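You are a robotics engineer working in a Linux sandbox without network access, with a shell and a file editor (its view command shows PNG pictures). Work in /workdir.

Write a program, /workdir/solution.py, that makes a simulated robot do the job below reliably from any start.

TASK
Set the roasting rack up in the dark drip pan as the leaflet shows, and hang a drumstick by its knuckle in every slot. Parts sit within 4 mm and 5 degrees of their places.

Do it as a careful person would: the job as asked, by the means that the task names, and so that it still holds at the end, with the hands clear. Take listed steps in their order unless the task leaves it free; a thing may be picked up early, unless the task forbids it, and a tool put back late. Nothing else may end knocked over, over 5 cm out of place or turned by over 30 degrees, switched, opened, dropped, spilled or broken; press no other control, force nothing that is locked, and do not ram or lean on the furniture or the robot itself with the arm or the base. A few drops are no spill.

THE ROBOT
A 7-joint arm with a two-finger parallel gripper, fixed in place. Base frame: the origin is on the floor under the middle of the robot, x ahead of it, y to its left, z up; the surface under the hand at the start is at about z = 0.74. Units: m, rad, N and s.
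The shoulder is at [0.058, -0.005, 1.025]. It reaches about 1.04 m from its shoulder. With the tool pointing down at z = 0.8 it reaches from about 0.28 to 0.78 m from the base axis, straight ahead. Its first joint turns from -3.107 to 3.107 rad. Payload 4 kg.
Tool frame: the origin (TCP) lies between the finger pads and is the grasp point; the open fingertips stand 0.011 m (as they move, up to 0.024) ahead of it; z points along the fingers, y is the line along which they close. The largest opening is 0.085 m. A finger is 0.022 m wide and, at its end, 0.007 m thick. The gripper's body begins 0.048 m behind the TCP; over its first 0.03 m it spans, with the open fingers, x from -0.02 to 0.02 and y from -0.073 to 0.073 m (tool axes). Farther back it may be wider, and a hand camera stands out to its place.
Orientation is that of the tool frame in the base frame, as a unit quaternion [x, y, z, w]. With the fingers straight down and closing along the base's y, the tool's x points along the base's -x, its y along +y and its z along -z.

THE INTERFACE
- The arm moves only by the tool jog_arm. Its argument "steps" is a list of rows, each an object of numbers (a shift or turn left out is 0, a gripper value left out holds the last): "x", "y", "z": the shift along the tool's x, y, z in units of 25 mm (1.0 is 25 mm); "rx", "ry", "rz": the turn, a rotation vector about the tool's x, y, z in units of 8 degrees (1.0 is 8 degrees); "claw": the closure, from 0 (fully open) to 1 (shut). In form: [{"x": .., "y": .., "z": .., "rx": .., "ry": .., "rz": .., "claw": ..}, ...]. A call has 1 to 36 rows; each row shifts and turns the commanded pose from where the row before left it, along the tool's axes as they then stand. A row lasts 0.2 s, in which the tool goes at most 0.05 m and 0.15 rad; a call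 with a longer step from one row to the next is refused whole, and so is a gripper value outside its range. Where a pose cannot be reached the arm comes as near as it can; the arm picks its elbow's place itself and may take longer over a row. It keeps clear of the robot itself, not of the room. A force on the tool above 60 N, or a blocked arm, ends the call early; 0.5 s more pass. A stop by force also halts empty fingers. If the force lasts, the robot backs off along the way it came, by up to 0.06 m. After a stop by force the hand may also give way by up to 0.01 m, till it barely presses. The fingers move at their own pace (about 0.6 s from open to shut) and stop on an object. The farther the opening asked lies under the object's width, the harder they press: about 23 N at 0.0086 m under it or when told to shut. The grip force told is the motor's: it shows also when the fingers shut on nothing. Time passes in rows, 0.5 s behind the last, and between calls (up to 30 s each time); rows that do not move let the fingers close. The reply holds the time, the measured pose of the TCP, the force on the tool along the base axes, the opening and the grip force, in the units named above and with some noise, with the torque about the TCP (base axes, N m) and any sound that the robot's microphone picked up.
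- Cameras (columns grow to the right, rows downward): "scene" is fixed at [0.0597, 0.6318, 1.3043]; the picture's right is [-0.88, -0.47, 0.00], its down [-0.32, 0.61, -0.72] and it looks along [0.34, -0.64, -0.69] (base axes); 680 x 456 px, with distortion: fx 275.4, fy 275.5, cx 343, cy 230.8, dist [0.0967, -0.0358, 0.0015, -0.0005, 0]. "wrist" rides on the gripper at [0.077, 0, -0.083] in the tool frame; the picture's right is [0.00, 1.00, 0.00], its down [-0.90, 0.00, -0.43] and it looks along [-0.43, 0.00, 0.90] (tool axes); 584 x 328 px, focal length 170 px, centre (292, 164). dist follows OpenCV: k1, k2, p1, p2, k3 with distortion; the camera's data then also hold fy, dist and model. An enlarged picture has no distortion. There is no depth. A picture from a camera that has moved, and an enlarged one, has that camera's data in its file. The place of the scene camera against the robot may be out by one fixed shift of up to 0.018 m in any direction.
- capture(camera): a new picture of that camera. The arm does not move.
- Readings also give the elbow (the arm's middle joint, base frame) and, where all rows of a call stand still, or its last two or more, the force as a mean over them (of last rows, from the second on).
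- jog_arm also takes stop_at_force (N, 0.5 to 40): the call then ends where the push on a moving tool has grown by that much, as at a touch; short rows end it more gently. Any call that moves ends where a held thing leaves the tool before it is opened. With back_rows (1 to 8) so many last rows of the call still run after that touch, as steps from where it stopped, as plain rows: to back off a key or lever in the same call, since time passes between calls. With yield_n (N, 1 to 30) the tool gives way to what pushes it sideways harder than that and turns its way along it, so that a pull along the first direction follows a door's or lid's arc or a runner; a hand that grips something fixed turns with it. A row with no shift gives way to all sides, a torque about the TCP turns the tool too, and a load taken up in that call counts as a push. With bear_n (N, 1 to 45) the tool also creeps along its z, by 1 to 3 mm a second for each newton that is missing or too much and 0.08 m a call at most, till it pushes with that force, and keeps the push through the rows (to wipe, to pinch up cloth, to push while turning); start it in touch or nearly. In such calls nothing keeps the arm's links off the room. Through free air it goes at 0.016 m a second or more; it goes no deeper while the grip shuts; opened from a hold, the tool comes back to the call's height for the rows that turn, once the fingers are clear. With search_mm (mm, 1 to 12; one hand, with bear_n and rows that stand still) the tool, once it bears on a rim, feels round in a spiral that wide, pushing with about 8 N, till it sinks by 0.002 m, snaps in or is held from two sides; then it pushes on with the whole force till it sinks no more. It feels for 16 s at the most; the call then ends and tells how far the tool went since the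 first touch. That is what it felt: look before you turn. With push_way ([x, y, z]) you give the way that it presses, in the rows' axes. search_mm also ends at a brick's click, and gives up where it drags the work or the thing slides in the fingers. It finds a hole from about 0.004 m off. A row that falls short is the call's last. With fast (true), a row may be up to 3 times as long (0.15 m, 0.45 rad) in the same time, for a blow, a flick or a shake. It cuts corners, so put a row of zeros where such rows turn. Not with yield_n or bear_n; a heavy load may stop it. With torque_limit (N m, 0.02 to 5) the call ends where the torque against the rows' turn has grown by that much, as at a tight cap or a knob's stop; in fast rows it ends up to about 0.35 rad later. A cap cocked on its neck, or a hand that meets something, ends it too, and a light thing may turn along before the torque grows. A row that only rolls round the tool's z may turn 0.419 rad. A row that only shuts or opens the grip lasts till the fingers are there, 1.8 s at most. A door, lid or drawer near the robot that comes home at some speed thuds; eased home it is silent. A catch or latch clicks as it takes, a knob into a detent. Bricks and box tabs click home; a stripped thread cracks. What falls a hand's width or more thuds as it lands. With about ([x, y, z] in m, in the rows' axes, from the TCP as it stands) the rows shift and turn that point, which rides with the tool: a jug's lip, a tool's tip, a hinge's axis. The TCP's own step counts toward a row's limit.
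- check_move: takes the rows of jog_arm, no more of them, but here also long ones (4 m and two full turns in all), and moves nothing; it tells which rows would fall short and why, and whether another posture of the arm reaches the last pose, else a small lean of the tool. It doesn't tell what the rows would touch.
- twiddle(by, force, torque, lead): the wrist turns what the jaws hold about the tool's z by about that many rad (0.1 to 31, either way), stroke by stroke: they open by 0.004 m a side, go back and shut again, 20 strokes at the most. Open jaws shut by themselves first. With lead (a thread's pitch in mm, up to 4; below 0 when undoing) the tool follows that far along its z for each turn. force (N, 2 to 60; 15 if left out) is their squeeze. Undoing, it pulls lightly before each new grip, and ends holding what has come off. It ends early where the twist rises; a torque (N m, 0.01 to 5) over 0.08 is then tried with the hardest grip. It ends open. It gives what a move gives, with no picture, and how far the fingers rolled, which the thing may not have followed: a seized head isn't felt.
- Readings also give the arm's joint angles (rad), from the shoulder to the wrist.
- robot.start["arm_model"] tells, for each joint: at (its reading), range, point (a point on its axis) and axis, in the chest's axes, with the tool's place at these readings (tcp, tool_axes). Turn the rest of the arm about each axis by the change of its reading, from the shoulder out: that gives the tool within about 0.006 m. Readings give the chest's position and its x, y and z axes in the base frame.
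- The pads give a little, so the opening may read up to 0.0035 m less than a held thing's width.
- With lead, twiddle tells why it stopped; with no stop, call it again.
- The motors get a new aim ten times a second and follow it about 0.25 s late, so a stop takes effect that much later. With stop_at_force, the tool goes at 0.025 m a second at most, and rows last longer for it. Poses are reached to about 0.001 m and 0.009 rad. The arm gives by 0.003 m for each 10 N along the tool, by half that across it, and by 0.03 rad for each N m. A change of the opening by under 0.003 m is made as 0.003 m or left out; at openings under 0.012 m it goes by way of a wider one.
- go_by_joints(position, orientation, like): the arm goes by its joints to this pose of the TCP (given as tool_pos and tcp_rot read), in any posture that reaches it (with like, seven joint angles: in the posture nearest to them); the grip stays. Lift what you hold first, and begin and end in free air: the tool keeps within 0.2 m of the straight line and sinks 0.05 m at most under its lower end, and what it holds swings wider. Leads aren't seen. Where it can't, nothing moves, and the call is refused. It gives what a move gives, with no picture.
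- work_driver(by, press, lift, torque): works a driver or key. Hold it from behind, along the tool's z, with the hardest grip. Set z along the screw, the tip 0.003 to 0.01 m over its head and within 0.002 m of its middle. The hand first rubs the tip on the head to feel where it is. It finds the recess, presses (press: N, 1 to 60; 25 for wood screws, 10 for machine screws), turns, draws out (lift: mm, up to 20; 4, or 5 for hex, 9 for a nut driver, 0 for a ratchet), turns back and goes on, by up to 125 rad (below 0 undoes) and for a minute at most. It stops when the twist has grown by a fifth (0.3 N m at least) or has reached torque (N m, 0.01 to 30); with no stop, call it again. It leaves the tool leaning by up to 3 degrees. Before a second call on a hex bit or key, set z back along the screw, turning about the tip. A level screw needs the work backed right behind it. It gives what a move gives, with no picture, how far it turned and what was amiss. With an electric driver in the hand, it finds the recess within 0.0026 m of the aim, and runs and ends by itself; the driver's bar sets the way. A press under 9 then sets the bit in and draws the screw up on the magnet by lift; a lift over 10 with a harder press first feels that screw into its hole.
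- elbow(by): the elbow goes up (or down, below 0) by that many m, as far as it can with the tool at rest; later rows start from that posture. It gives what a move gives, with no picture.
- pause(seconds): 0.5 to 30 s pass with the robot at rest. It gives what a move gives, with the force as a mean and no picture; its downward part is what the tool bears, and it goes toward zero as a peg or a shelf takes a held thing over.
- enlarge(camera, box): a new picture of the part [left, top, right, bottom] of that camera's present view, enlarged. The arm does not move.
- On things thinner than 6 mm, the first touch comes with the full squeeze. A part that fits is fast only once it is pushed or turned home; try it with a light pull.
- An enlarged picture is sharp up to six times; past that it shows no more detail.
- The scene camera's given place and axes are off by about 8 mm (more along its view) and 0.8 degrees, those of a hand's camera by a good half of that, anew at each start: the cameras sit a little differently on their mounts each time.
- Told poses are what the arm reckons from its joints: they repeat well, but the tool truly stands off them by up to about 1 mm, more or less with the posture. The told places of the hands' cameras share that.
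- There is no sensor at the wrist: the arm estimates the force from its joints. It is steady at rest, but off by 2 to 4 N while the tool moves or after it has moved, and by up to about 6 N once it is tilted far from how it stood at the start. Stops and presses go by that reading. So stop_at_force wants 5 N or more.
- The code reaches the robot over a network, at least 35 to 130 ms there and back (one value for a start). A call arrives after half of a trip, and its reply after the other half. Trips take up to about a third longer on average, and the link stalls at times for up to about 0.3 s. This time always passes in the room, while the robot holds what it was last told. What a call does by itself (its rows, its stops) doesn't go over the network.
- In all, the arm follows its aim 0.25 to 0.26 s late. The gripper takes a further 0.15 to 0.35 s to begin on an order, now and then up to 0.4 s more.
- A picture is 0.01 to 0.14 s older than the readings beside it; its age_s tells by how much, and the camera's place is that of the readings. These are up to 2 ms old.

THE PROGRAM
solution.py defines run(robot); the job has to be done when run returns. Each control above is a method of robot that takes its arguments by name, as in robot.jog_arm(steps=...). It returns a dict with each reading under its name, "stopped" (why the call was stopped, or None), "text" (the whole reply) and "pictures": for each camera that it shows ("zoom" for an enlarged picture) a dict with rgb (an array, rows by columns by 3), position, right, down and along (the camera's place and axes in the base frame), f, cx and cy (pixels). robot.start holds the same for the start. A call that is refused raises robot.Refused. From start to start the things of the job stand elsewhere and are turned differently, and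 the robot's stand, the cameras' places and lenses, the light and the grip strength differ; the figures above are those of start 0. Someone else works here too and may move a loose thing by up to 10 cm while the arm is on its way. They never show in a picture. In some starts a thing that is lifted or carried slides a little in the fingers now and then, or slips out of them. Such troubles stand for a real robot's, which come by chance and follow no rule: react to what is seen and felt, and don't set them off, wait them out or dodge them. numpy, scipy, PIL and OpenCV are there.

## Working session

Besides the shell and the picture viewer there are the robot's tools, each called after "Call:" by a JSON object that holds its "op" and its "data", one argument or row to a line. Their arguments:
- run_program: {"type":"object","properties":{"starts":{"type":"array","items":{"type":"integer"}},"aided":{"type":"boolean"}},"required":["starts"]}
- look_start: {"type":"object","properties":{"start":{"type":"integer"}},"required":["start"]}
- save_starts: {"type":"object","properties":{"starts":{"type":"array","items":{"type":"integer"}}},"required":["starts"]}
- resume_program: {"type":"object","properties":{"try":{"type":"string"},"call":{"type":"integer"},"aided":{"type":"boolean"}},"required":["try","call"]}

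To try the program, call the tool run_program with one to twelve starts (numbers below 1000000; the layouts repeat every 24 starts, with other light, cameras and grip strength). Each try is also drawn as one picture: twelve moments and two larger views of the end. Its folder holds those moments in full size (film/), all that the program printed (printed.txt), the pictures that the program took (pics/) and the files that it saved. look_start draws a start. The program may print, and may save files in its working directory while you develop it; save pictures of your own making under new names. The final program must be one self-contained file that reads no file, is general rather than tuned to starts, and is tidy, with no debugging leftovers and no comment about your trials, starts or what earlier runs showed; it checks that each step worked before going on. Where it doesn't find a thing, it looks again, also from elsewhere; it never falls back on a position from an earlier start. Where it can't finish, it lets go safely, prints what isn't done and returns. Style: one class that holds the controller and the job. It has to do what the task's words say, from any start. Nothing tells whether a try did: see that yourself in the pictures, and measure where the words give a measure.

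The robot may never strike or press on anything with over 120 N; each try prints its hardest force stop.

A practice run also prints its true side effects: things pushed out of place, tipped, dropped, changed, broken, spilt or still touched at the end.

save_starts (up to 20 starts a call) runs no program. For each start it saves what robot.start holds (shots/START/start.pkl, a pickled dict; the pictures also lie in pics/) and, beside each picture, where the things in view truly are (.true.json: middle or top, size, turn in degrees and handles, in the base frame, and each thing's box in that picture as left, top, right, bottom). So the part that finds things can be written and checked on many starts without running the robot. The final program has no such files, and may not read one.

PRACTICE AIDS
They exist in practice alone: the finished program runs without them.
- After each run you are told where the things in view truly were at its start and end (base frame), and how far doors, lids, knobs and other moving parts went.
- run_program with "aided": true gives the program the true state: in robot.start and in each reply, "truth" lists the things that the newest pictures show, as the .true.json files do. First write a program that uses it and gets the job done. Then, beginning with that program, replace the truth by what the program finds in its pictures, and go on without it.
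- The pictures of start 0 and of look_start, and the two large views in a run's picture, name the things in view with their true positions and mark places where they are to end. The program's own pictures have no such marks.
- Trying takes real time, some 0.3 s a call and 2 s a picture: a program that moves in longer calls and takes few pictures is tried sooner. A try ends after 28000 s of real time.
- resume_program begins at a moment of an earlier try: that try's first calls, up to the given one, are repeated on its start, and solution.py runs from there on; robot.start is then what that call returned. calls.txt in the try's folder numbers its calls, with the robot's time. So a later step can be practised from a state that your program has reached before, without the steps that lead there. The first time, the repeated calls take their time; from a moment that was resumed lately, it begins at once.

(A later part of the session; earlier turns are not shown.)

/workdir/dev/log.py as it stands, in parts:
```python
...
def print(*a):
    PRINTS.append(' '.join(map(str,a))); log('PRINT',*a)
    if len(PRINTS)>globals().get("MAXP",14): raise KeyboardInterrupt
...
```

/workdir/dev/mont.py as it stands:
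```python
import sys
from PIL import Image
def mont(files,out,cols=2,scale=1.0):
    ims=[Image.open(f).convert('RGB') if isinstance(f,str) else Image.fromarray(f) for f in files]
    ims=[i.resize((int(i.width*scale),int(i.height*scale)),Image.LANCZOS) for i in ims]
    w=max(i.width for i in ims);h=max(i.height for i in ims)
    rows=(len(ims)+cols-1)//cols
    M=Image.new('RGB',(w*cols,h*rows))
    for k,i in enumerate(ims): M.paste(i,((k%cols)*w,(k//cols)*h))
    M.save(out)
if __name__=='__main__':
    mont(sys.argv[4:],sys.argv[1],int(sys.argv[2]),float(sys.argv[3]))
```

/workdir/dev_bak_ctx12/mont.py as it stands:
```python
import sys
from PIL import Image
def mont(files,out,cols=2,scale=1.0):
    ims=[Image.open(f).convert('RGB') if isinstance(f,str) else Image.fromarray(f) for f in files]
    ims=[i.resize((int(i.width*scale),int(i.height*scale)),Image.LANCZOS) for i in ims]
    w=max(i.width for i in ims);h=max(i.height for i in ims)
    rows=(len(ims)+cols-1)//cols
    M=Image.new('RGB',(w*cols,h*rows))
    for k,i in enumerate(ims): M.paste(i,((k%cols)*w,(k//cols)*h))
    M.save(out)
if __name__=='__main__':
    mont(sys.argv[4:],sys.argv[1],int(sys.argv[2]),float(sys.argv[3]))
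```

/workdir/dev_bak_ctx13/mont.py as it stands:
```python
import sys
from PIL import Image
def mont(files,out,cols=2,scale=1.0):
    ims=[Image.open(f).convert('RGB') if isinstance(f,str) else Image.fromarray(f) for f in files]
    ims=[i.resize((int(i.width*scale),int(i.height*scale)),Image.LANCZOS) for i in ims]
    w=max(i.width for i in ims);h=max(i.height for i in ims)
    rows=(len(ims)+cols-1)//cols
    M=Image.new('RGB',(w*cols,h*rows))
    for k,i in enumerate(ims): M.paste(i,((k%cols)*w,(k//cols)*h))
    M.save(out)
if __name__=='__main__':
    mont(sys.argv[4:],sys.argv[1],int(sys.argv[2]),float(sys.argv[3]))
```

Call:
{"op": "run_program", "data": {
  "starts": [18,19,20,21,22,23]
}}

```text
start 18: the program ran to its end; ended at 735 s after 447 calls; force stops 0; side effects: none; picture: runs/054_start18/film.png
truly, at the start (base frame, m): dark drip pan middle [0.54, 0.168, 0.767], turned -47.0 degrees; steel leg frame middle [0.772, -0.094, 0.824], turned -47.0 degrees; steel leg frame middle [0.83, -0.039, 0.824], turned -47.0 degrees; slotted steel plate middle [0.238, 0.458, 0.764], turned 147.0 degrees; chicken drumstick middle [0.327, 0.233, 0.77], turned 46.0 degrees; chicken drumstick middle [0.383, 0.279, 0.77], turned 44.0 degrees; chicken drumstick middle [0.434, 0.329, 0.77], turned 39.0 degrees; chicken drumstick middle [0.494, 0.381, 0.77], turned 43.0 degrees; chicken drumstick middle [0.596, -0.049, 0.77], turned -141.0 degrees; chicken drumstick middle [0.641, 0.004, 0.77], turned -135.0 degrees; chicken drumstick middle [0.703, 0.053, 0.77], turned -137.0 degrees; chicken drumstick middle [0.754, 0.102, 0.77], turned -133.0 degrees; green cutting board middle [0.54, 0.168, 0.746], turned -47.0 degrees
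truly, at the end (base frame, m): dark drip pan middle [0.54, 0.168, 0.767], turned -47.0 degrees; steel leg frame middle [0.452, 0.084, 0.822], turned -47.0 degrees; steel leg frame middle [0.629, 0.252, 0.822], turned -47.0 degrees; slotted steel plate middle [0.541, 0.168, 0.89], turned 134.0 degrees; chicken drumstick middle [0.454, 0.137, 0.834], turned -46.0 degrees; chicken drumstick middle [0.495, 0.175, 0.834], turned -46.0 degrees; chicken drumstick middle [0.536, 0.213, 0.834], turned -47.0 degrees; chicken drumstick middle [0.576, 0.253, 0.834], turned -46.0 degrees; chicken drumstick middle [0.505, 0.085, 0.834], turned -47.0 degrees; chicken drumstick middle [0.545, 0.123, 0.834], turned -47.0 degrees; chicken drumstick middle [0.586, 0.162, 0.834], turned -47.0 degrees; chicken drumstick middle [0.626, 0.201, 0.834], turned -47.0 degrees; green cutting board middle [0.54, 0.168, 0.746], turned -47.0 degrees; frame stand middle [0.803, -0.065, 0.767], turned -47.0 degrees; drumstick rack leaflet middle [0.787, 0.39, 0.873], turned -49.0 degrees
Done: the rack stands and eight drumsticks hang in it.

start 19: the program ran to its end; ended at 916 s after 504 calls; force stops 0; side effects: none; picture: runs/054_start19/film.png
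truly, at the start (base frame, m): dark drip pan middle [0.59, 0.239, 0.767], turned -44.0 degrees; steel leg frame middle [0.833, -0.013, 0.824], turned -44.0 degrees; steel leg frame middle [0.888, 0.044, 0.824], turned -44.0 degrees; slotted steel plate middle [0.301, 0.567, 0.764], turned -80.0 degrees; chicken drumstick middle [0.373, 0.294, 0.77], turned 49.0 degrees; chicken drumstick middle [0.428, 0.343, 0.77], turned 46.0 degrees; chicken drumstick middle [0.477, 0.395, 0.77], turned 41.0 degrees; chicken drumstick middle [0.535, 0.45, 0.77], turned 45.0 degrees; chicken drumstick middle [0.654, 0.024, 0.77], turned -139.0 degrees; chicken drumstick middle [0.697, 0.079, 0.77], turned -133.0 degrees; chicken drumstick middle [0.757, 0.13, 0.77], turned -135.0 degrees; chicken drumstick middle [0.806, 0.182, 0.77], turned -130.0 degrees
truly, at the end (base frame, m): dark drip pan middle [0.59, 0.239, 0.767], turned -44.0 degrees; steel leg frame middle [0.675, 0.327, 0.822], turned -44.0 degrees; steel leg frame middle [0.505, 0.151, 0.822], turned 136.0 degrees; slotted steel plate middle [0.591, 0.24, 0.89], turned -44.0 degrees; chicken drumstick middle [0.505, 0.204, 0.834], turned -44.0 degrees; chicken drumstick middle [0.546, 0.245, 0.834], turned -44.0 degrees; chicken drumstick middle [0.583, 0.286, 0.834], turned -44.0 degrees; chicken drumstick middle [0.622, 0.325, 0.834], turned -44.0 degrees; chicken drumstick middle [0.558, 0.154, 0.834], turned -43.0 degrees; chicken drumstick middle [0.596, 0.195, 0.834], turned -45.0 degrees; chicken drumstick middle [0.635, 0.235, 0.834], turned -44.0 degrees; chicken drumstick middle [0.674, 0.274, 0.834], turned -44.0 degrees; green cutting board middle [0.59, 0.239, 0.746], turned -44.0 degrees; drumstick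 rack leaflet middle [0.792, 0.45, 0.873], turned -42.0 degrees; frame stand middle [0.862, 0.016, 0.767], turned -44.0 degrees
Trouble with the near frame: it slipped out of the fingers
Done: the rack stands and eight drumsticks hang in it.

start 20: the program ran to its end; ended at 825 s after 494 calls; force stops 0; side effects: none; picture: runs/054_start20/film.png
truly, at the start (base frame, m): dark drip pan middle [0.533, 0.285, 0.767], turned -45.0 degrees; steel leg frame middle [0.771, 0.028, 0.824], turned -45.0 degrees; steel leg frame middle [0.827, 0.084, 0.824], turned -45.0 degrees; slotted steel plate middle [0.234, 0.583, 0.764], turned 73.0 degrees; chicken drumstick middle [0.317, 0.345, 0.77], turned 48.0 degrees; chicken drumstick middle [0.373, 0.392, 0.77], turned 45.0 degrees; chicken drumstick middle [0.423, 0.443, 0.77], turned 40.0 degrees; chicken drumstick middle [0.482, 0.497, 0.77], turned 44.0 degrees; chicken drumstick middle [0.593, 0.069, 0.77], turned -140.0 degrees; chicken drumstick middle [0.637, 0.123, 0.77], turned -134.0 degrees; chicken drumstick middle [0.698, 0.173, 0.77], turned -136.0 degrees; chicken drumstick middle [0.747, 0.224, 0.77], turned -131.0 degrees; green cutting board middle [0.533, 0.285, 0.746], turned -45.0 degrees
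truly, at the end (base frame, m): dark drip pan middle [0.533, 0.286, 0.767], turned -45.0 degrees; steel leg frame middle [0.447, 0.2, 0.822], turned -45.0 degrees; steel leg frame middle [0.62, 0.373, 0.822], turned -45.0 degrees; slotted steel plate middle [0.534, 0.287, 0.89], turned 135.0 degrees; chicken drumstick middle [0.449, 0.253, 0.834], turned -45.0 degrees; chicken drumstick middle [0.49, 0.293, 0.834], turned -45.0 degrees; chicken drumstick middle [0.529, 0.333, 0.834], turned -45.0 degrees; chicken drumstick middle [0.569, 0.372, 0.834], turned -44.0 degrees; chicken drumstick middle [0.5, 0.2, 0.834], turned -45.0 degrees; chicken drumstick middle [0.54, 0.243, 0.834], turned -45.0 degrees; chicken drumstick middle [0.58, 0.282, 0.834], turned -45.0 degrees; chicken drumstick middle [0.621, 0.321, 0.834], turned -44.0 degrees; green cutting board middle [0.533, 0.285, 0.746], turned -45.0 degrees; drumstick rack leaflet middle [0.86, 0.436, 0.873], turned -31.0 degrees; frame stand middle [0.8, 0.057, 0.767], turned -45.0 degrees
Done: the rack stands and eight drumsticks hang in it.

start 21: the program ran to its end; ended at 1286 s after 630 calls; force stops 0; side effects: none; picture: runs/054_start21/film.png
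truly, at the start (base frame, m): dark drip pan middle [0.587, 0.178, 0.767], turned -46.0 degrees; steel leg frame middle [0.824, -0.08, 0.824], turned -46.0 degrees; steel leg frame middle [0.881, -0.024, 0.824], turned -46.0 degrees; slotted steel plate middle [0.293, 0.494, 0.764], turned 163.0 degrees; chicken drumstick middle [0.373, 0.239, 0.77], turned 48.0 degrees; chicken drumstick middle [0.428, 0.286, 0.77], turned 45.0 degrees; chicken drumstick middle [0.478, 0.337, 0.77], turned 40.0 degrees; chicken drumstick middle [0.538, 0.39, 0.77], turned 44.0 degrees; chicken drumstick middle [0.647, -0.038, 0.77], turned -140.0 degrees; chicken drumstick middle [0.691, 0.016, 0.77], turned -134.0 degrees; chicken drumstick middle [0.752, 0.066, 0.77], turned -136.0 degrees; chicken drumstick middle [0.802, 0.116, 0.77], turned -132.0 degrees; green cutting board middle [0.587, 0.178, 0.746], turned -46.0 degrees
truly, at the end (base frame, m): dark drip pan middle [0.588, 0.177, 0.767], turned -45.0 degrees; steel leg frame middle [0.674, 0.263, 0.822], turned -45.0 degrees; steel leg frame middle [0.502, 0.091, 0.822], turned 135.0 degrees; slotted steel plate middle [0.588, 0.176, 0.89], turned 135.0 degrees; chicken drumstick middle [0.502, 0.142, 0.834], turned -45.0 degrees; chicken drumstick middle [0.542, 0.181, 0.834], turned -44.0 degrees; chicken drumstick middle [0.583, 0.22, 0.834], turned 135.0 degrees; chicken drumstick middle [0.621, 0.261, 0.834], turned -45.0 degrees; chicken drumstick middle [0.554, 0.089, 0.834], turned -45.0 degrees; chicken drumstick middle [0.594, 0.13, 0.834], turned -45.0 degrees; chicken drumstick middle [0.632, 0.17, 0.834], turned -44.0 degrees; chicken drumstick middle [0.673, 0.21, 0.834], turned -45.0 degrees; green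 cutting board middle [0.587, 0.178, 0.746], turned -46.0 degrees; drumstick rack leaflet middle [0.782, 0.413, 0.873], turned -51.0 degrees; frame stand middle [0.854, -0.05, 0.767], turned -46.0 degrees
Trouble with the near frame: it slipped out of the fingers
Trouble with the near frame: something is in the fingers' way
Trouble with the near frame: something is in the fingers' way
Trouble with the near frame: it lay badly and has been laid down anew
Trouble with a drumstick: it slipped out of the fingers
Done: the rack stands and eight drumsticks hang in it.

start 22: the program ran to its end; ended at 787 s after 478 calls; force stops 0; side effects: none; picture: runs/054_start22/film.png
truly, at the start (base frame, m): dark drip pan middle [0.56, 0.29, 0.767], turned -47.0 degrees; steel leg frame middle [0.788, 0.025, 0.824], turned -47.0 degrees; steel leg frame middle [0.847, 0.079, 0.824], turned -47.0 degrees; slotted steel plate middle [0.291, 0.543, 0.764], turned 138.0 degrees; chicken drumstick middle [0.347, 0.358, 0.77], turned 46.0 degrees; chicken drumstick middle [0.404, 0.403, 0.77], turned 43.0 degrees; chicken drumstick middle [0.456, 0.452, 0.77], turned 38.0 degrees; chicken drumstick middle [0.517, 0.504, 0.77], turned 42.0 degrees; chicken drumstick middle [0.612, 0.072, 0.77], turned -142.0 degrees; chicken drumstick middle [0.658, 0.125, 0.77], turned -136.0 degrees; chicken drumstick middle [0.721, 0.172, 0.77], turned -138.0 degrees; chicken drumstick middle [0.772, 0.221, 0.77], turned -133.0 degrees; green cutting board middle [0.56, 0.29, 0.746], turned -47.0 degrees
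truly, at the end (base frame, m): dark drip pan middle [0.56, 0.291, 0.767], turned -47.0 degrees; steel leg frame middle [0.649, 0.373, 0.822], turned -47.0 degrees; steel leg frame middle [0.47, 0.208, 0.822], turned -47.0 degrees; slotted steel plate middle [0.561, 0.292, 0.89], turned 133.0 degrees; chicken drumstick middle [0.475, 0.261, 0.834], turned -47.0 degrees; chicken drumstick middle [0.515, 0.298, 0.834], turned -47.0 degrees; chicken drumstick middle [0.556, 0.337, 0.834], turned -47.0 degrees; chicken drumstick middle [0.598, 0.375, 0.834], turned -47.0 degrees; chicken drumstick middle [0.524, 0.208, 0.834], turned -48.0 degrees; chicken drumstick middle [0.564, 0.246, 0.834], turned -48.0 degrees; chicken drumstick middle [0.606, 0.284, 0.834], turned -48.0 degrees; chicken drumstick middle [0.646, 0.322, 0.834], turned -46.0 degrees; green cutting board middle [0.56, 0.29, 0.746], turned -47.0 degrees; frame stand middle [0.819, 0.053, 0.767], turned -47.0 degrees; drumstick rack leaflet middle [0.797, 0.541, 0.873], turned -58.0 degrees
Done: the rack stands and eight drumsticks hang in it.

start 23: the program ran to its end; ended at 762 s after 441 calls; force stops 0; side effects: none; picture: runs/054_start23/film.png
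truly, at the start (base frame, m): dark drip pan middle [0.511, 0.252, 0.767], turned -45.0 degrees; steel leg frame middle [0.75, -0.004, 0.824], turned -45.0 degrees; steel leg frame middle [0.807, 0.053, 0.824], turned -45.0 degrees; slotted steel plate middle [0.212, 0.556, 0.764], turned -100.0 degrees; chicken drumstick middle [0.295, 0.311, 0.77], turned 48.0 degrees; chicken drumstick middle [0.351, 0.358, 0.77], turned 45.0 degrees; chicken drumstick middle [0.4, 0.41, 0.77], turned 41.0 degrees; chicken drumstick middle [0.459, 0.464, 0.77], turned 44.0 degrees; chicken drumstick middle [0.573, 0.036, 0.77], turned -139.0 degrees; chicken drumstick middle [0.616, 0.091, 0.77], turned -133.0 degrees; chicken drumstick middle [0.677, 0.141, 0.77], turned -136.0 degrees; chicken drumstick middle [0.726, 0.192, 0.77], turned -131.0 degrees; green cutting board middle [0.511, 0.252, 0.746], turned -45.0 degrees; frame stand middle [0.78, 0.026, 0.767], turned -45.0 degrees
truly, at the end (base frame, m): dark drip pan middle [0.511, 0.252, 0.767], turned -45.0 degrees; steel leg frame middle [0.425, 0.165, 0.822], turned -45.0 degrees; steel leg frame middle [0.597, 0.339, 0.822], turned -45.0 degrees; slotted steel plate middle [0.512, 0.252, 0.89], turned -45.0 degrees; chicken drumstick middle [0.426, 0.219, 0.834], turned -45.0 degrees; chicken drumstick middle [0.467, 0.257, 0.834], turned -45.0 degrees; chicken drumstick middle [0.506, 0.297, 0.834], turned -45.0 degrees; chicken drumstick middle [0.545, 0.337, 0.834], turned -45.0 degrees; chicken drumstick middle [0.479, 0.167, 0.834], turned -45.0 degrees; chicken drumstick middle [0.517, 0.207, 0.834], turned -44.0 degrees; chicken drumstick middle [0.558, 0.246, 0.834], turned -45.0 degrees; chicken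 drumstick middle [0.596, 0.287, 0.834], turned -45.0 degrees; green cutting board middle [0.511, 0.252, 0.746], turned -45.0 degrees; frame stand middle [0.78, 0.026, 0.767], turned -45.0 degrees
Done: the rack stands and eight drumsticks hang in it.
```

```bash
cd /workdir; ls runs/054_start21; cat > dev/fin2.py <<'E'
import numpy as np
def judge(n,pan,yaw,frames,plate,sticks):
    a=np.radians(yaw); R=np.array([[np.cos(a),np.sin(a)],[-np.sin(a),np.cos(a)]]); uv=lambda p:(np.array(p,float).reshape(-1,3)[:,:2]-pan)@R.T
    dy=lambda p:np.abs((np.array(p,float).reshape(-1,3)[:,2]-yaw+90)%180-90).max()
    F,P,S=uv(frames),uv(plate),uv(sticks)
    slots=np.array([(u,v) for u in(-36,36) for v in(-84,-28,28,84)]); d=np.linalg.norm(S[:,None]-slots,axis=2)
    print(n,'frames %.1f mm'%np.linalg.norm(np.abs(F)-(0,122),axis=1).max(),'plate %.1f'%np.linalg.norm(P),'sticks %.1f'%d.min(1).max(),'slots',len(set(d.argmin(1))),'yaw',max(dy(frames),dy(plate),dy(sticks)))
if __name__=='__main__':
    judge(18,(540,168),-47,[452,84,-47,629,252,-47],[541,168,134],[454,137,-46,495,175,-46,536,213,-47,576,253,-46,505,85,-47,545,123,-47,586,162,-47,626,201,-47])
    judge(19,(590,239),-44,[675,327,-44,505,151,136],[591,240,-44],[505,204,-44,546,245,-44,583,286,-44,622,325,-44,558,154,-43,596,195,-45,635,235,-44,674,274,-44])
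    judge(20,(533,286),-45,[447,200,-45,620,373,-45],[534,287,135],[449,253,-45,490,293,-45,529,333,-45,569,372,-44,500,200,-45,540,243,-45,580,282,-45,621,321,-44])
    judge(21,(588,177),-45,[674,263,-45,502,91,135],[588,176,135],[502,142,-45,542,181,-44,583,220,135,621,261,-45,554,89,-45,594,130,-45,632,170,-44,673,210,-45])
    judge(22,(560,291),-47,[649,373,-47,470,208,-47],[561,292,133],[475,261,-47,515,298,-47,556,337,-47,598,375,-47,524,208,-48,564,246,-48,606,284,-48,646,322,-46])
    judge(23,(511,252),-45,[425,165,-45,597,339,-45],[512,252,-45],[426,219,-45,467,257,-45,506,297,-45,545,337,-45,479,167,-45,517,207,-44,558,246,-45,596,287,-45])
E
python dev/fin2.py
```

```text
calls.txt
film
film.png
pics
printed.txt
solution.py
18 frames 1.5 mm plate 1.0 sticks 2.0 slots 8 yaw 1.0
19 frames 0.3 mm plate 1.4 sticks 1.9 slots 8 yaw 1.0
20 frames 1.0 mm plate 1.4 sticks 3.3 slots 8 yaw 1.0
21 frames 0.4 mm plate 1.0 sticks 3.1 slots 8 yaw 1.0
22 frames 1.2 mm plate 1.4 sticks 1.4 slots 8 yaw 1.0
23 frames 0.8 mm plate 1.0 sticks 1.9 slots 8 yaw 1.0
```

View /workdir/runs/054_start21/film.png

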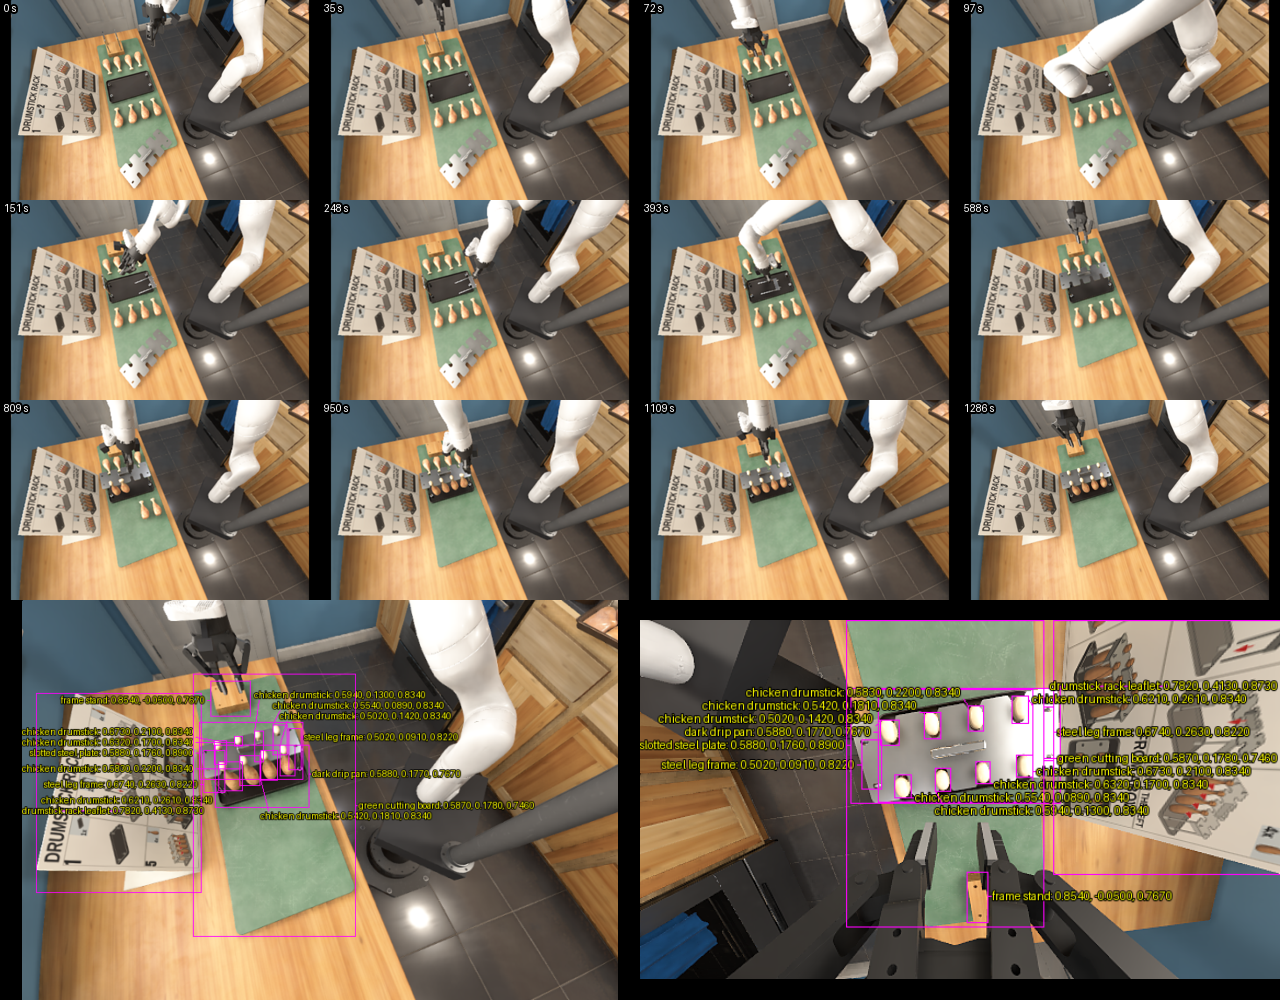

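Call:
{"op": "run_program", "data": {
  "starts": [40,192,196,201]
}}

```text
start 40: the program ran to its end; ended at 800 s after 472 calls; force stops 0; side effects: none; picture: runs/055_start40/film.png
truly, at the start (base frame, m): dark drip pan middle [0.512, 0.31, 0.767], turned -44.0 degrees; steel leg frame middle [0.755, 0.058, 0.824], turned -44.0 degrees; steel leg frame middle [0.811, 0.115, 0.824], turned -44.0 degrees; slotted steel plate middle [0.205, 0.598, 0.764], turned 100.0 degrees; chicken drumstick middle [0.296, 0.365, 0.77], turned 49.0 degrees; chicken drumstick middle [0.35, 0.414, 0.77], turned 46.0 degrees; chicken drumstick middle [0.399, 0.466, 0.77], turned 41.0 degrees; chicken drumstick middle [0.457, 0.521, 0.77], turned 45.0 degrees; chicken drumstick middle [0.577, 0.095, 0.77], turned -139.0 degrees; chicken drumstick middle [0.62, 0.15, 0.77], turned -133.0 degrees; chicken drumstick middle [0.68, 0.202, 0.77], turned -135.0 degrees; chicken drumstick middle [0.728, 0.253, 0.77], turned -130.0 degrees; green cutting board middle [0.512, 0.31, 0.746], turned -44.0 degrees
truly, at the end (base frame, m): dark drip pan middle [0.512, 0.311, 0.767], turned -44.0 degrees; steel leg frame middle [0.428, 0.223, 0.822], turned -44.0 degrees; steel leg frame middle [0.597, 0.399, 0.822], turned -44.0 degrees; slotted steel plate middle [0.512, 0.312, 0.89], turned 136.0 degrees; chicken drumstick middle [0.429, 0.277, 0.834], turned -43.0 degrees; chicken drumstick middle [0.467, 0.319, 0.834], turned -45.0 degrees; chicken drumstick middle [0.506, 0.358, 0.834], turned -43.0 degrees; chicken drumstick middle [0.545, 0.398, 0.834], turned -43.0 degrees; chicken drumstick middle [0.481, 0.227, 0.834], turned -44.0 degrees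; chicken drumstick middle [0.52, 0.266, 0.834], turned -44.0 degrees; chicken drumstick middle [0.559, 0.307, 0.834], turned -44.0 degrees; chicken drumstick middle [0.598, 0.347, 0.834], turned -44.0 degrees; green cutting board middle [0.512, 0.31, 0.746], turned -44.0 degrees; frame stand middle [0.785, 0.088, 0.767], turned -44.0 degrees; drumstick rack leaflet middle [0.735, 0.568, 0.873], turned -44.0 degrees
Done: the rack stands and eight drumsticks hang in it.

start 192: the program ran to its end; ended at 951 s after 541 calls; force stops 0; side effects: none; picture: runs/055_start192/film.png
truly, at the start (base frame, m): dark drip pan middle [0.513, 0.179, 0.767], turned -45.0 degrees; steel leg frame middle [0.751, -0.078, 0.824], turned -45.0 degrees; steel leg frame middle [0.808, -0.022, 0.824], turned -45.0 degrees; slotted steel plate middle [0.221, 0.439, 0.764], turned -60.0 degrees; chicken drumstick middle [0.298, 0.239, 0.77], turned 48.0 degrees; chicken drumstick middle [0.354, 0.287, 0.77], turned 45.0 degrees; chicken drumstick middle [0.403, 0.337, 0.77], turned 40.0 degrees; chicken drumstick middle [0.463, 0.391, 0.77], turned 44.0 degrees; chicken drumstick middle [0.573, -0.037, 0.77], turned -140.0 degrees; chicken drumstick middle [0.617, 0.017, 0.77], turned -134.0 degrees; chicken drumstick middle [0.678, 0.067, 0.77], turned -136.0 degrees; chicken drumstick middle [0.728, 0.118, 0.77], turned -131.0 degrees; herb rub tin middle [-0.054, 0.674, 0.752], turned -34.0 degrees
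truly, at the end (base frame, m): dark drip pan middle [0.515, 0.18, 0.767], turned -46.0 degrees; steel leg frame middle [0.428, 0.094, 0.822], turned -46.0 degrees; steel leg frame middle [0.602, 0.265, 0.822], turned -46.0 degrees; slotted steel plate middle [0.516, 0.179, 0.89], turned -45.0 degrees; chicken drumstick middle [0.431, 0.148, 0.834], turned -45.0 degrees; chicken drumstick middle [0.471, 0.187, 0.834], turned -46.0 degrees; chicken drumstick middle [0.511, 0.226, 0.834], turned -45.0 degrees; chicken drumstick middle [0.551, 0.265, 0.834], turned -46.0 degrees; chicken drumstick middle [0.483, 0.095, 0.834], turned -45.0 degrees; chicken drumstick middle [0.523, 0.134, 0.834], turned -45.0 degrees; chicken drumstick middle [0.563, 0.174, 0.834], turned -46.0 degrees; chicken drumstick middle [0.603, 0.213, 0.834], turned -46.0 degrees; green cutting board middle [0.513, 0.179, 0.746], turned -45.0 degrees; drumstick rack leaflet middle [0.725, 0.387, 0.873], turned -42.0 degrees; frame stand middle [0.78, -0.049, 0.767], turned -46.0 degrees
Trouble with the far frame: it slipped out of the fingers
Trouble with a drumstick: it slipped out of the fingers
Done: the rack stands and eight drumsticks hang in it.

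start 196: the program ran to its end; ended at 958 s after 562 calls; force stops 0; side effects: none; picture: runs/055_start196/film.png
truly, at the start (base frame, m): dark drip pan middle [0.561, 0.19, 0.767], turned -46.0 degrees; steel leg frame middle [0.797, -0.068, 0.824], turned -46.0 degrees; steel leg frame middle [0.854, -0.012, 0.824], turned -46.0 degrees; slotted steel plate middle [0.291, 0.526, 0.764], turned 21.0 degrees; chicken drumstick middle [0.346, 0.251, 0.77], turned 47.0 degrees; chicken drumstick middle [0.402, 0.299, 0.77], turned 45.0 degrees; chicken drumstick middle [0.452, 0.349, 0.77], turned 40.0 degrees; chicken drumstick middle [0.511, 0.402, 0.77], turned 43.0 degrees; chicken drumstick middle [0.62, -0.026, 0.77], turned -140.0 degrees; chicken drumstick middle [0.664, 0.028, 0.77], turned -134.0 degrees; chicken drumstick middle [0.725, 0.078, 0.77], turned -136.0 degrees; chicken drumstick middle [0.775, 0.128, 0.77], turned -132.0 degrees; herb rub tin middle [-0.019, 0.709, 0.752], turned -34.0 degrees
truly, at the end (base frame, m): dark drip pan middle [0.561, 0.19, 0.767], turned -46.0 degrees; steel leg frame middle [0.473, 0.105, 0.822], turned -46.0 degrees; steel leg frame middle [0.648, 0.275, 0.822], turned -46.0 degrees; slotted steel plate middle [0.561, 0.191, 0.89], turned -46.0 degrees; chicken drumstick middle [0.475, 0.158, 0.834], turned -44.0 degrees; chicken drumstick middle [0.515, 0.197, 0.834], turned -45.0 degrees; chicken drumstick middle [0.555, 0.237, 0.834], turned 135.0 degrees; chicken drumstick middle [0.595, 0.277, 0.834], turned -46.0 degrees; chicken drumstick middle [0.527, 0.106, 0.834], turned -46.0 degrees; chicken drumstick middle [0.567, 0.146, 0.834], turned -45.0 degrees; chicken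 drumstick middle [0.605, 0.184, 0.834], turned -46.0 degrees; chicken drumstick middle [0.646, 0.224, 0.834], turned -46.0 degrees; green cutting board middle [0.561, 0.19, 0.746], turned -46.0 degrees; drumstick rack leaflet middle [0.707, 0.45, 0.873], turned -42.0 degrees; frame stand middle [0.827, -0.039, 0.767], turned -46.0 degrees
Trouble with a drumstick: it slipped out of the fingers
Trouble with a drumstick: it lay badly and has to be laid down anew
Trouble with a drumstick: it slipped out of the fingers
Trouble with a drumstick: it lay badly and has to be laid down anew
Done: the rack stands and eight drumsticks hang in it.

start 201: the program ran to its end; ended at 988 s after 525 calls; force stops 0; side effects: none; picture: runs/055_start201/film.png
truly, at the start (base frame, m): dark drip pan middle [0.553, 0.233, 0.767], turned -45.0 degrees; steel leg frame middle [0.791, -0.024, 0.824], turned -45.0 degrees; steel leg frame middle [0.848, 0.033, 0.824], turned -45.0 degrees; slotted steel plate middle [0.234, 0.484, 0.764], turned 106.0 degrees; chicken drumstick middle [0.337, 0.293, 0.77], turned 48.0 degrees; chicken drumstick middle [0.393, 0.34, 0.77], turned 45.0 degrees; chicken drumstick middle [0.442, 0.391, 0.77], turned 40.0 degrees; chicken drumstick middle [0.501, 0.445, 0.77], turned 44.0 degrees; chicken drumstick middle [0.613, 0.017, 0.77], turned -140.0 degrees; chicken drumstick middle [0.657, 0.072, 0.77], turned -134.0 degrees; chicken drumstick middle [0.718, 0.122, 0.77], turned -136.0 degrees; chicken drumstick middle [0.768, 0.173, 0.77], turned -131.0 degrees; green cutting board middle [0.553, 0.233, 0.746], turned -45.0 degrees
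truly, at the end (base frame, m): dark drip pan middle [0.553, 0.233, 0.767], turned -45.0 degrees; steel leg frame middle [0.466, 0.147, 0.822], turned 135.0 degrees; steel leg frame middle [0.639, 0.319, 0.822], turned -45.0 degrees; slotted steel plate middle [0.553, 0.234, 0.89], turned 135.0 degrees; chicken drumstick middle [0.469, 0.201, 0.834], turned -44.0 degrees; chicken drumstick middle [0.508, 0.241, 0.834], turned 135.0 degrees; chicken drumstick middle [0.546, 0.279, 0.834], turned -45.0 degrees; chicken drumstick middle [0.587, 0.319, 0.834], turned -45.0 degrees; chicken drumstick middle [0.519, 0.15, 0.834], turned -45.0 degrees; chicken drumstick middle [0.559, 0.189, 0.834], turned -45.0 degrees; chicken drumstick middle [0.599, 0.229, 0.834], turned -45.0 degrees; chicken drumstick middle [0.638, 0.269, 0.834], turned -46.0 degrees; green cutting board middle [0.553, 0.233, 0.746], turned -45.0 degrees; frame stand middle [0.821, 0.006, 0.767], turned -45.0 degrees; drumstick rack leaflet middle [0.711, 0.543, 0.873], turned -47.0 degrees
Trouble with the near frame: it slipped out of the fingers
Trouble with the near frame: it slipped out of the fingers
Trouble with a drumstick: it slipped out of the fingers
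Done: the rack stands and eight drumsticks hang in it.
```

```bash
cd /workdir; python - <<'E'
import sys; sys.path.insert(0,'dev'); from fin2 import judge
judge(40,(512,311),-44,[428,223,-44,597,399,-44],[512,312,136],[429,277,-43,467,319,-45,506,358,-43,545,398,-43,481,227,-44,520,266,-44,559,307,-44,598,347,-44])
judge(192,(515,180),-46,[428,94,-46,602,265,-46],[516,179,-45],[431,148,-45,471,187,-46,511,226,-45,551,265,-46,483,95,-45,523,134,-45,563,174,-46,603,213,-46])
judge(196,(561,190),-46,[473,105,-46,648,275,-46],[561,191,-46],[475,158,-44,515,197,-45,555,237,135,595,277,-46,527,106,-46,567,146,-45,605,184,-46,646,224,-46])
judge(201,(553,233),-45,[466,147,135,639,319,-45],[553,234,135],[469,201,-44,508,241,135,546,279,-45,587,319,-45,519,150,-45,559,189,-45,599,229,-45,638,269,-46])
from mont import mont
import cv2
ims=[]
for r in ['054_start%d'%n for n in (18,19,20,22,23)]+['055_start%d'%n for n in (40,192,196,201)]:
    import glob
    f=sorted(glob.glob('runs/%s/film/*'%r)); im=cv2.imread('runs/%s/film.png'%r)[400:600,948:1260,::-1].copy(); im=cv2.resize(im,None,fx=1.35,fy=1.35,interpolation=cv2.INTER_CUBIC); cv2.putText(im,r[4:],(150,20),0,.6,(255,255,0),2); ims.append(im)
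mont(ims,'/workdir/m1.png',3,1)
E
cmp solution.py final_v2.py && cmp solution.py runs/055_start201/solution.py && echo same; grep -n -i -E "truth|pickle|open\(|start [0-9]|trial|debug|earlier run" solution.py; sed -n 1,22p solution.py; grep -c "^class" solution.py
```

```text
40 frames 0.8 mm plate 1.0 sticks 3.2 slots 8 yaw 1.0
192 frames 1.5 mm plate 1.4 sticks 3.5 slots 8 yaw 1.0
196 frames 0.8 mm plate 1.0 sticks 3.1 slots 8 yaw 2.0
201 frames 0.8 mm plate 1.0 sticks 2.4 slots 8 yaw 1.0
same
"""Builds the roasting rack in its drip pan and hangs the eight drumsticks in it.

Rack axes: x across the pan (the slots run along it), y along the pan and away from the robot, z up from the board.
"""
import itertools
from contextlib import suppress
from types import SimpleNamespace

import cv2
import numpy as np
from scipy.optimize import least_squares
from scipy.spatial.transform import Rotation

X, Y, UP = np.eye(3)
inv = np.linalg.inv


# ---------------------------------------------------------------- poses

def unit(v):
    v = np.asarray(v, float)
    return v / np.maximum(np.linalg.norm(v, axis=-1, keepdims=True), 1e-12)
1
```

View /workdir/m1.png

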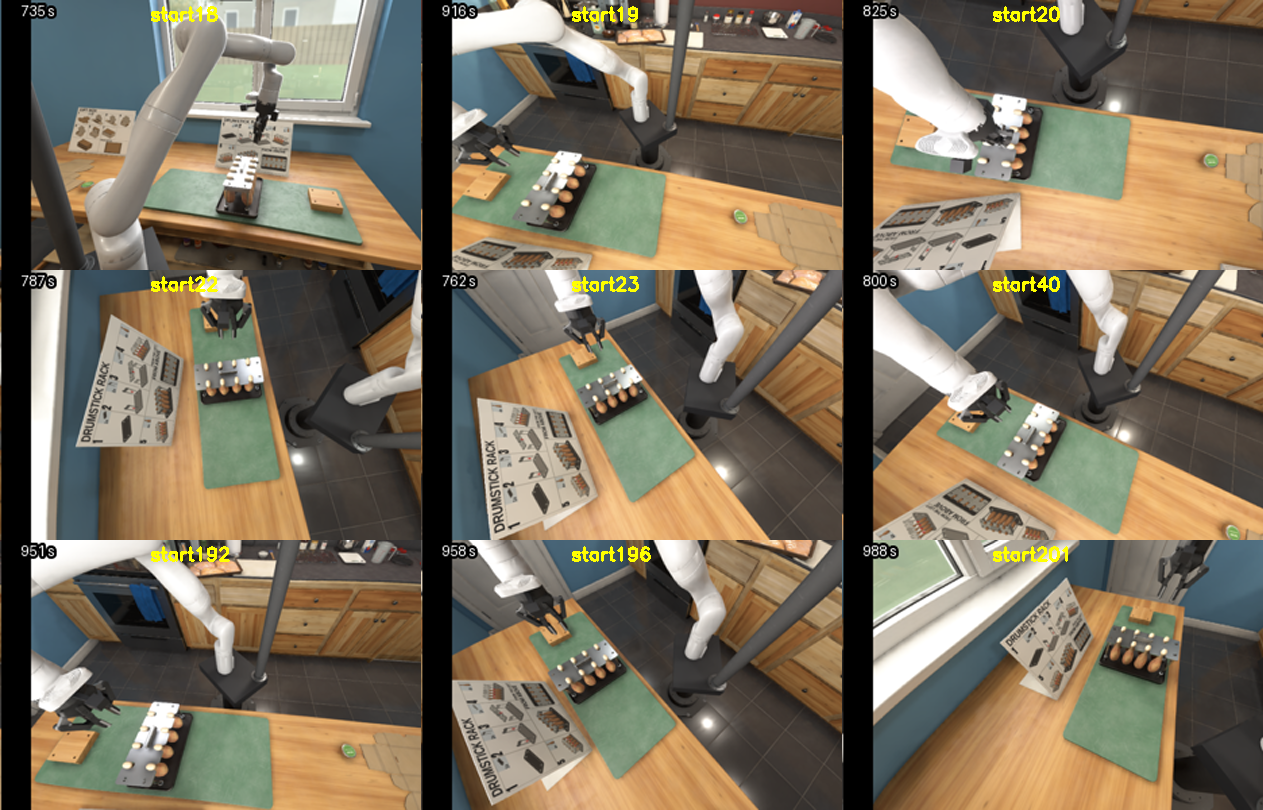

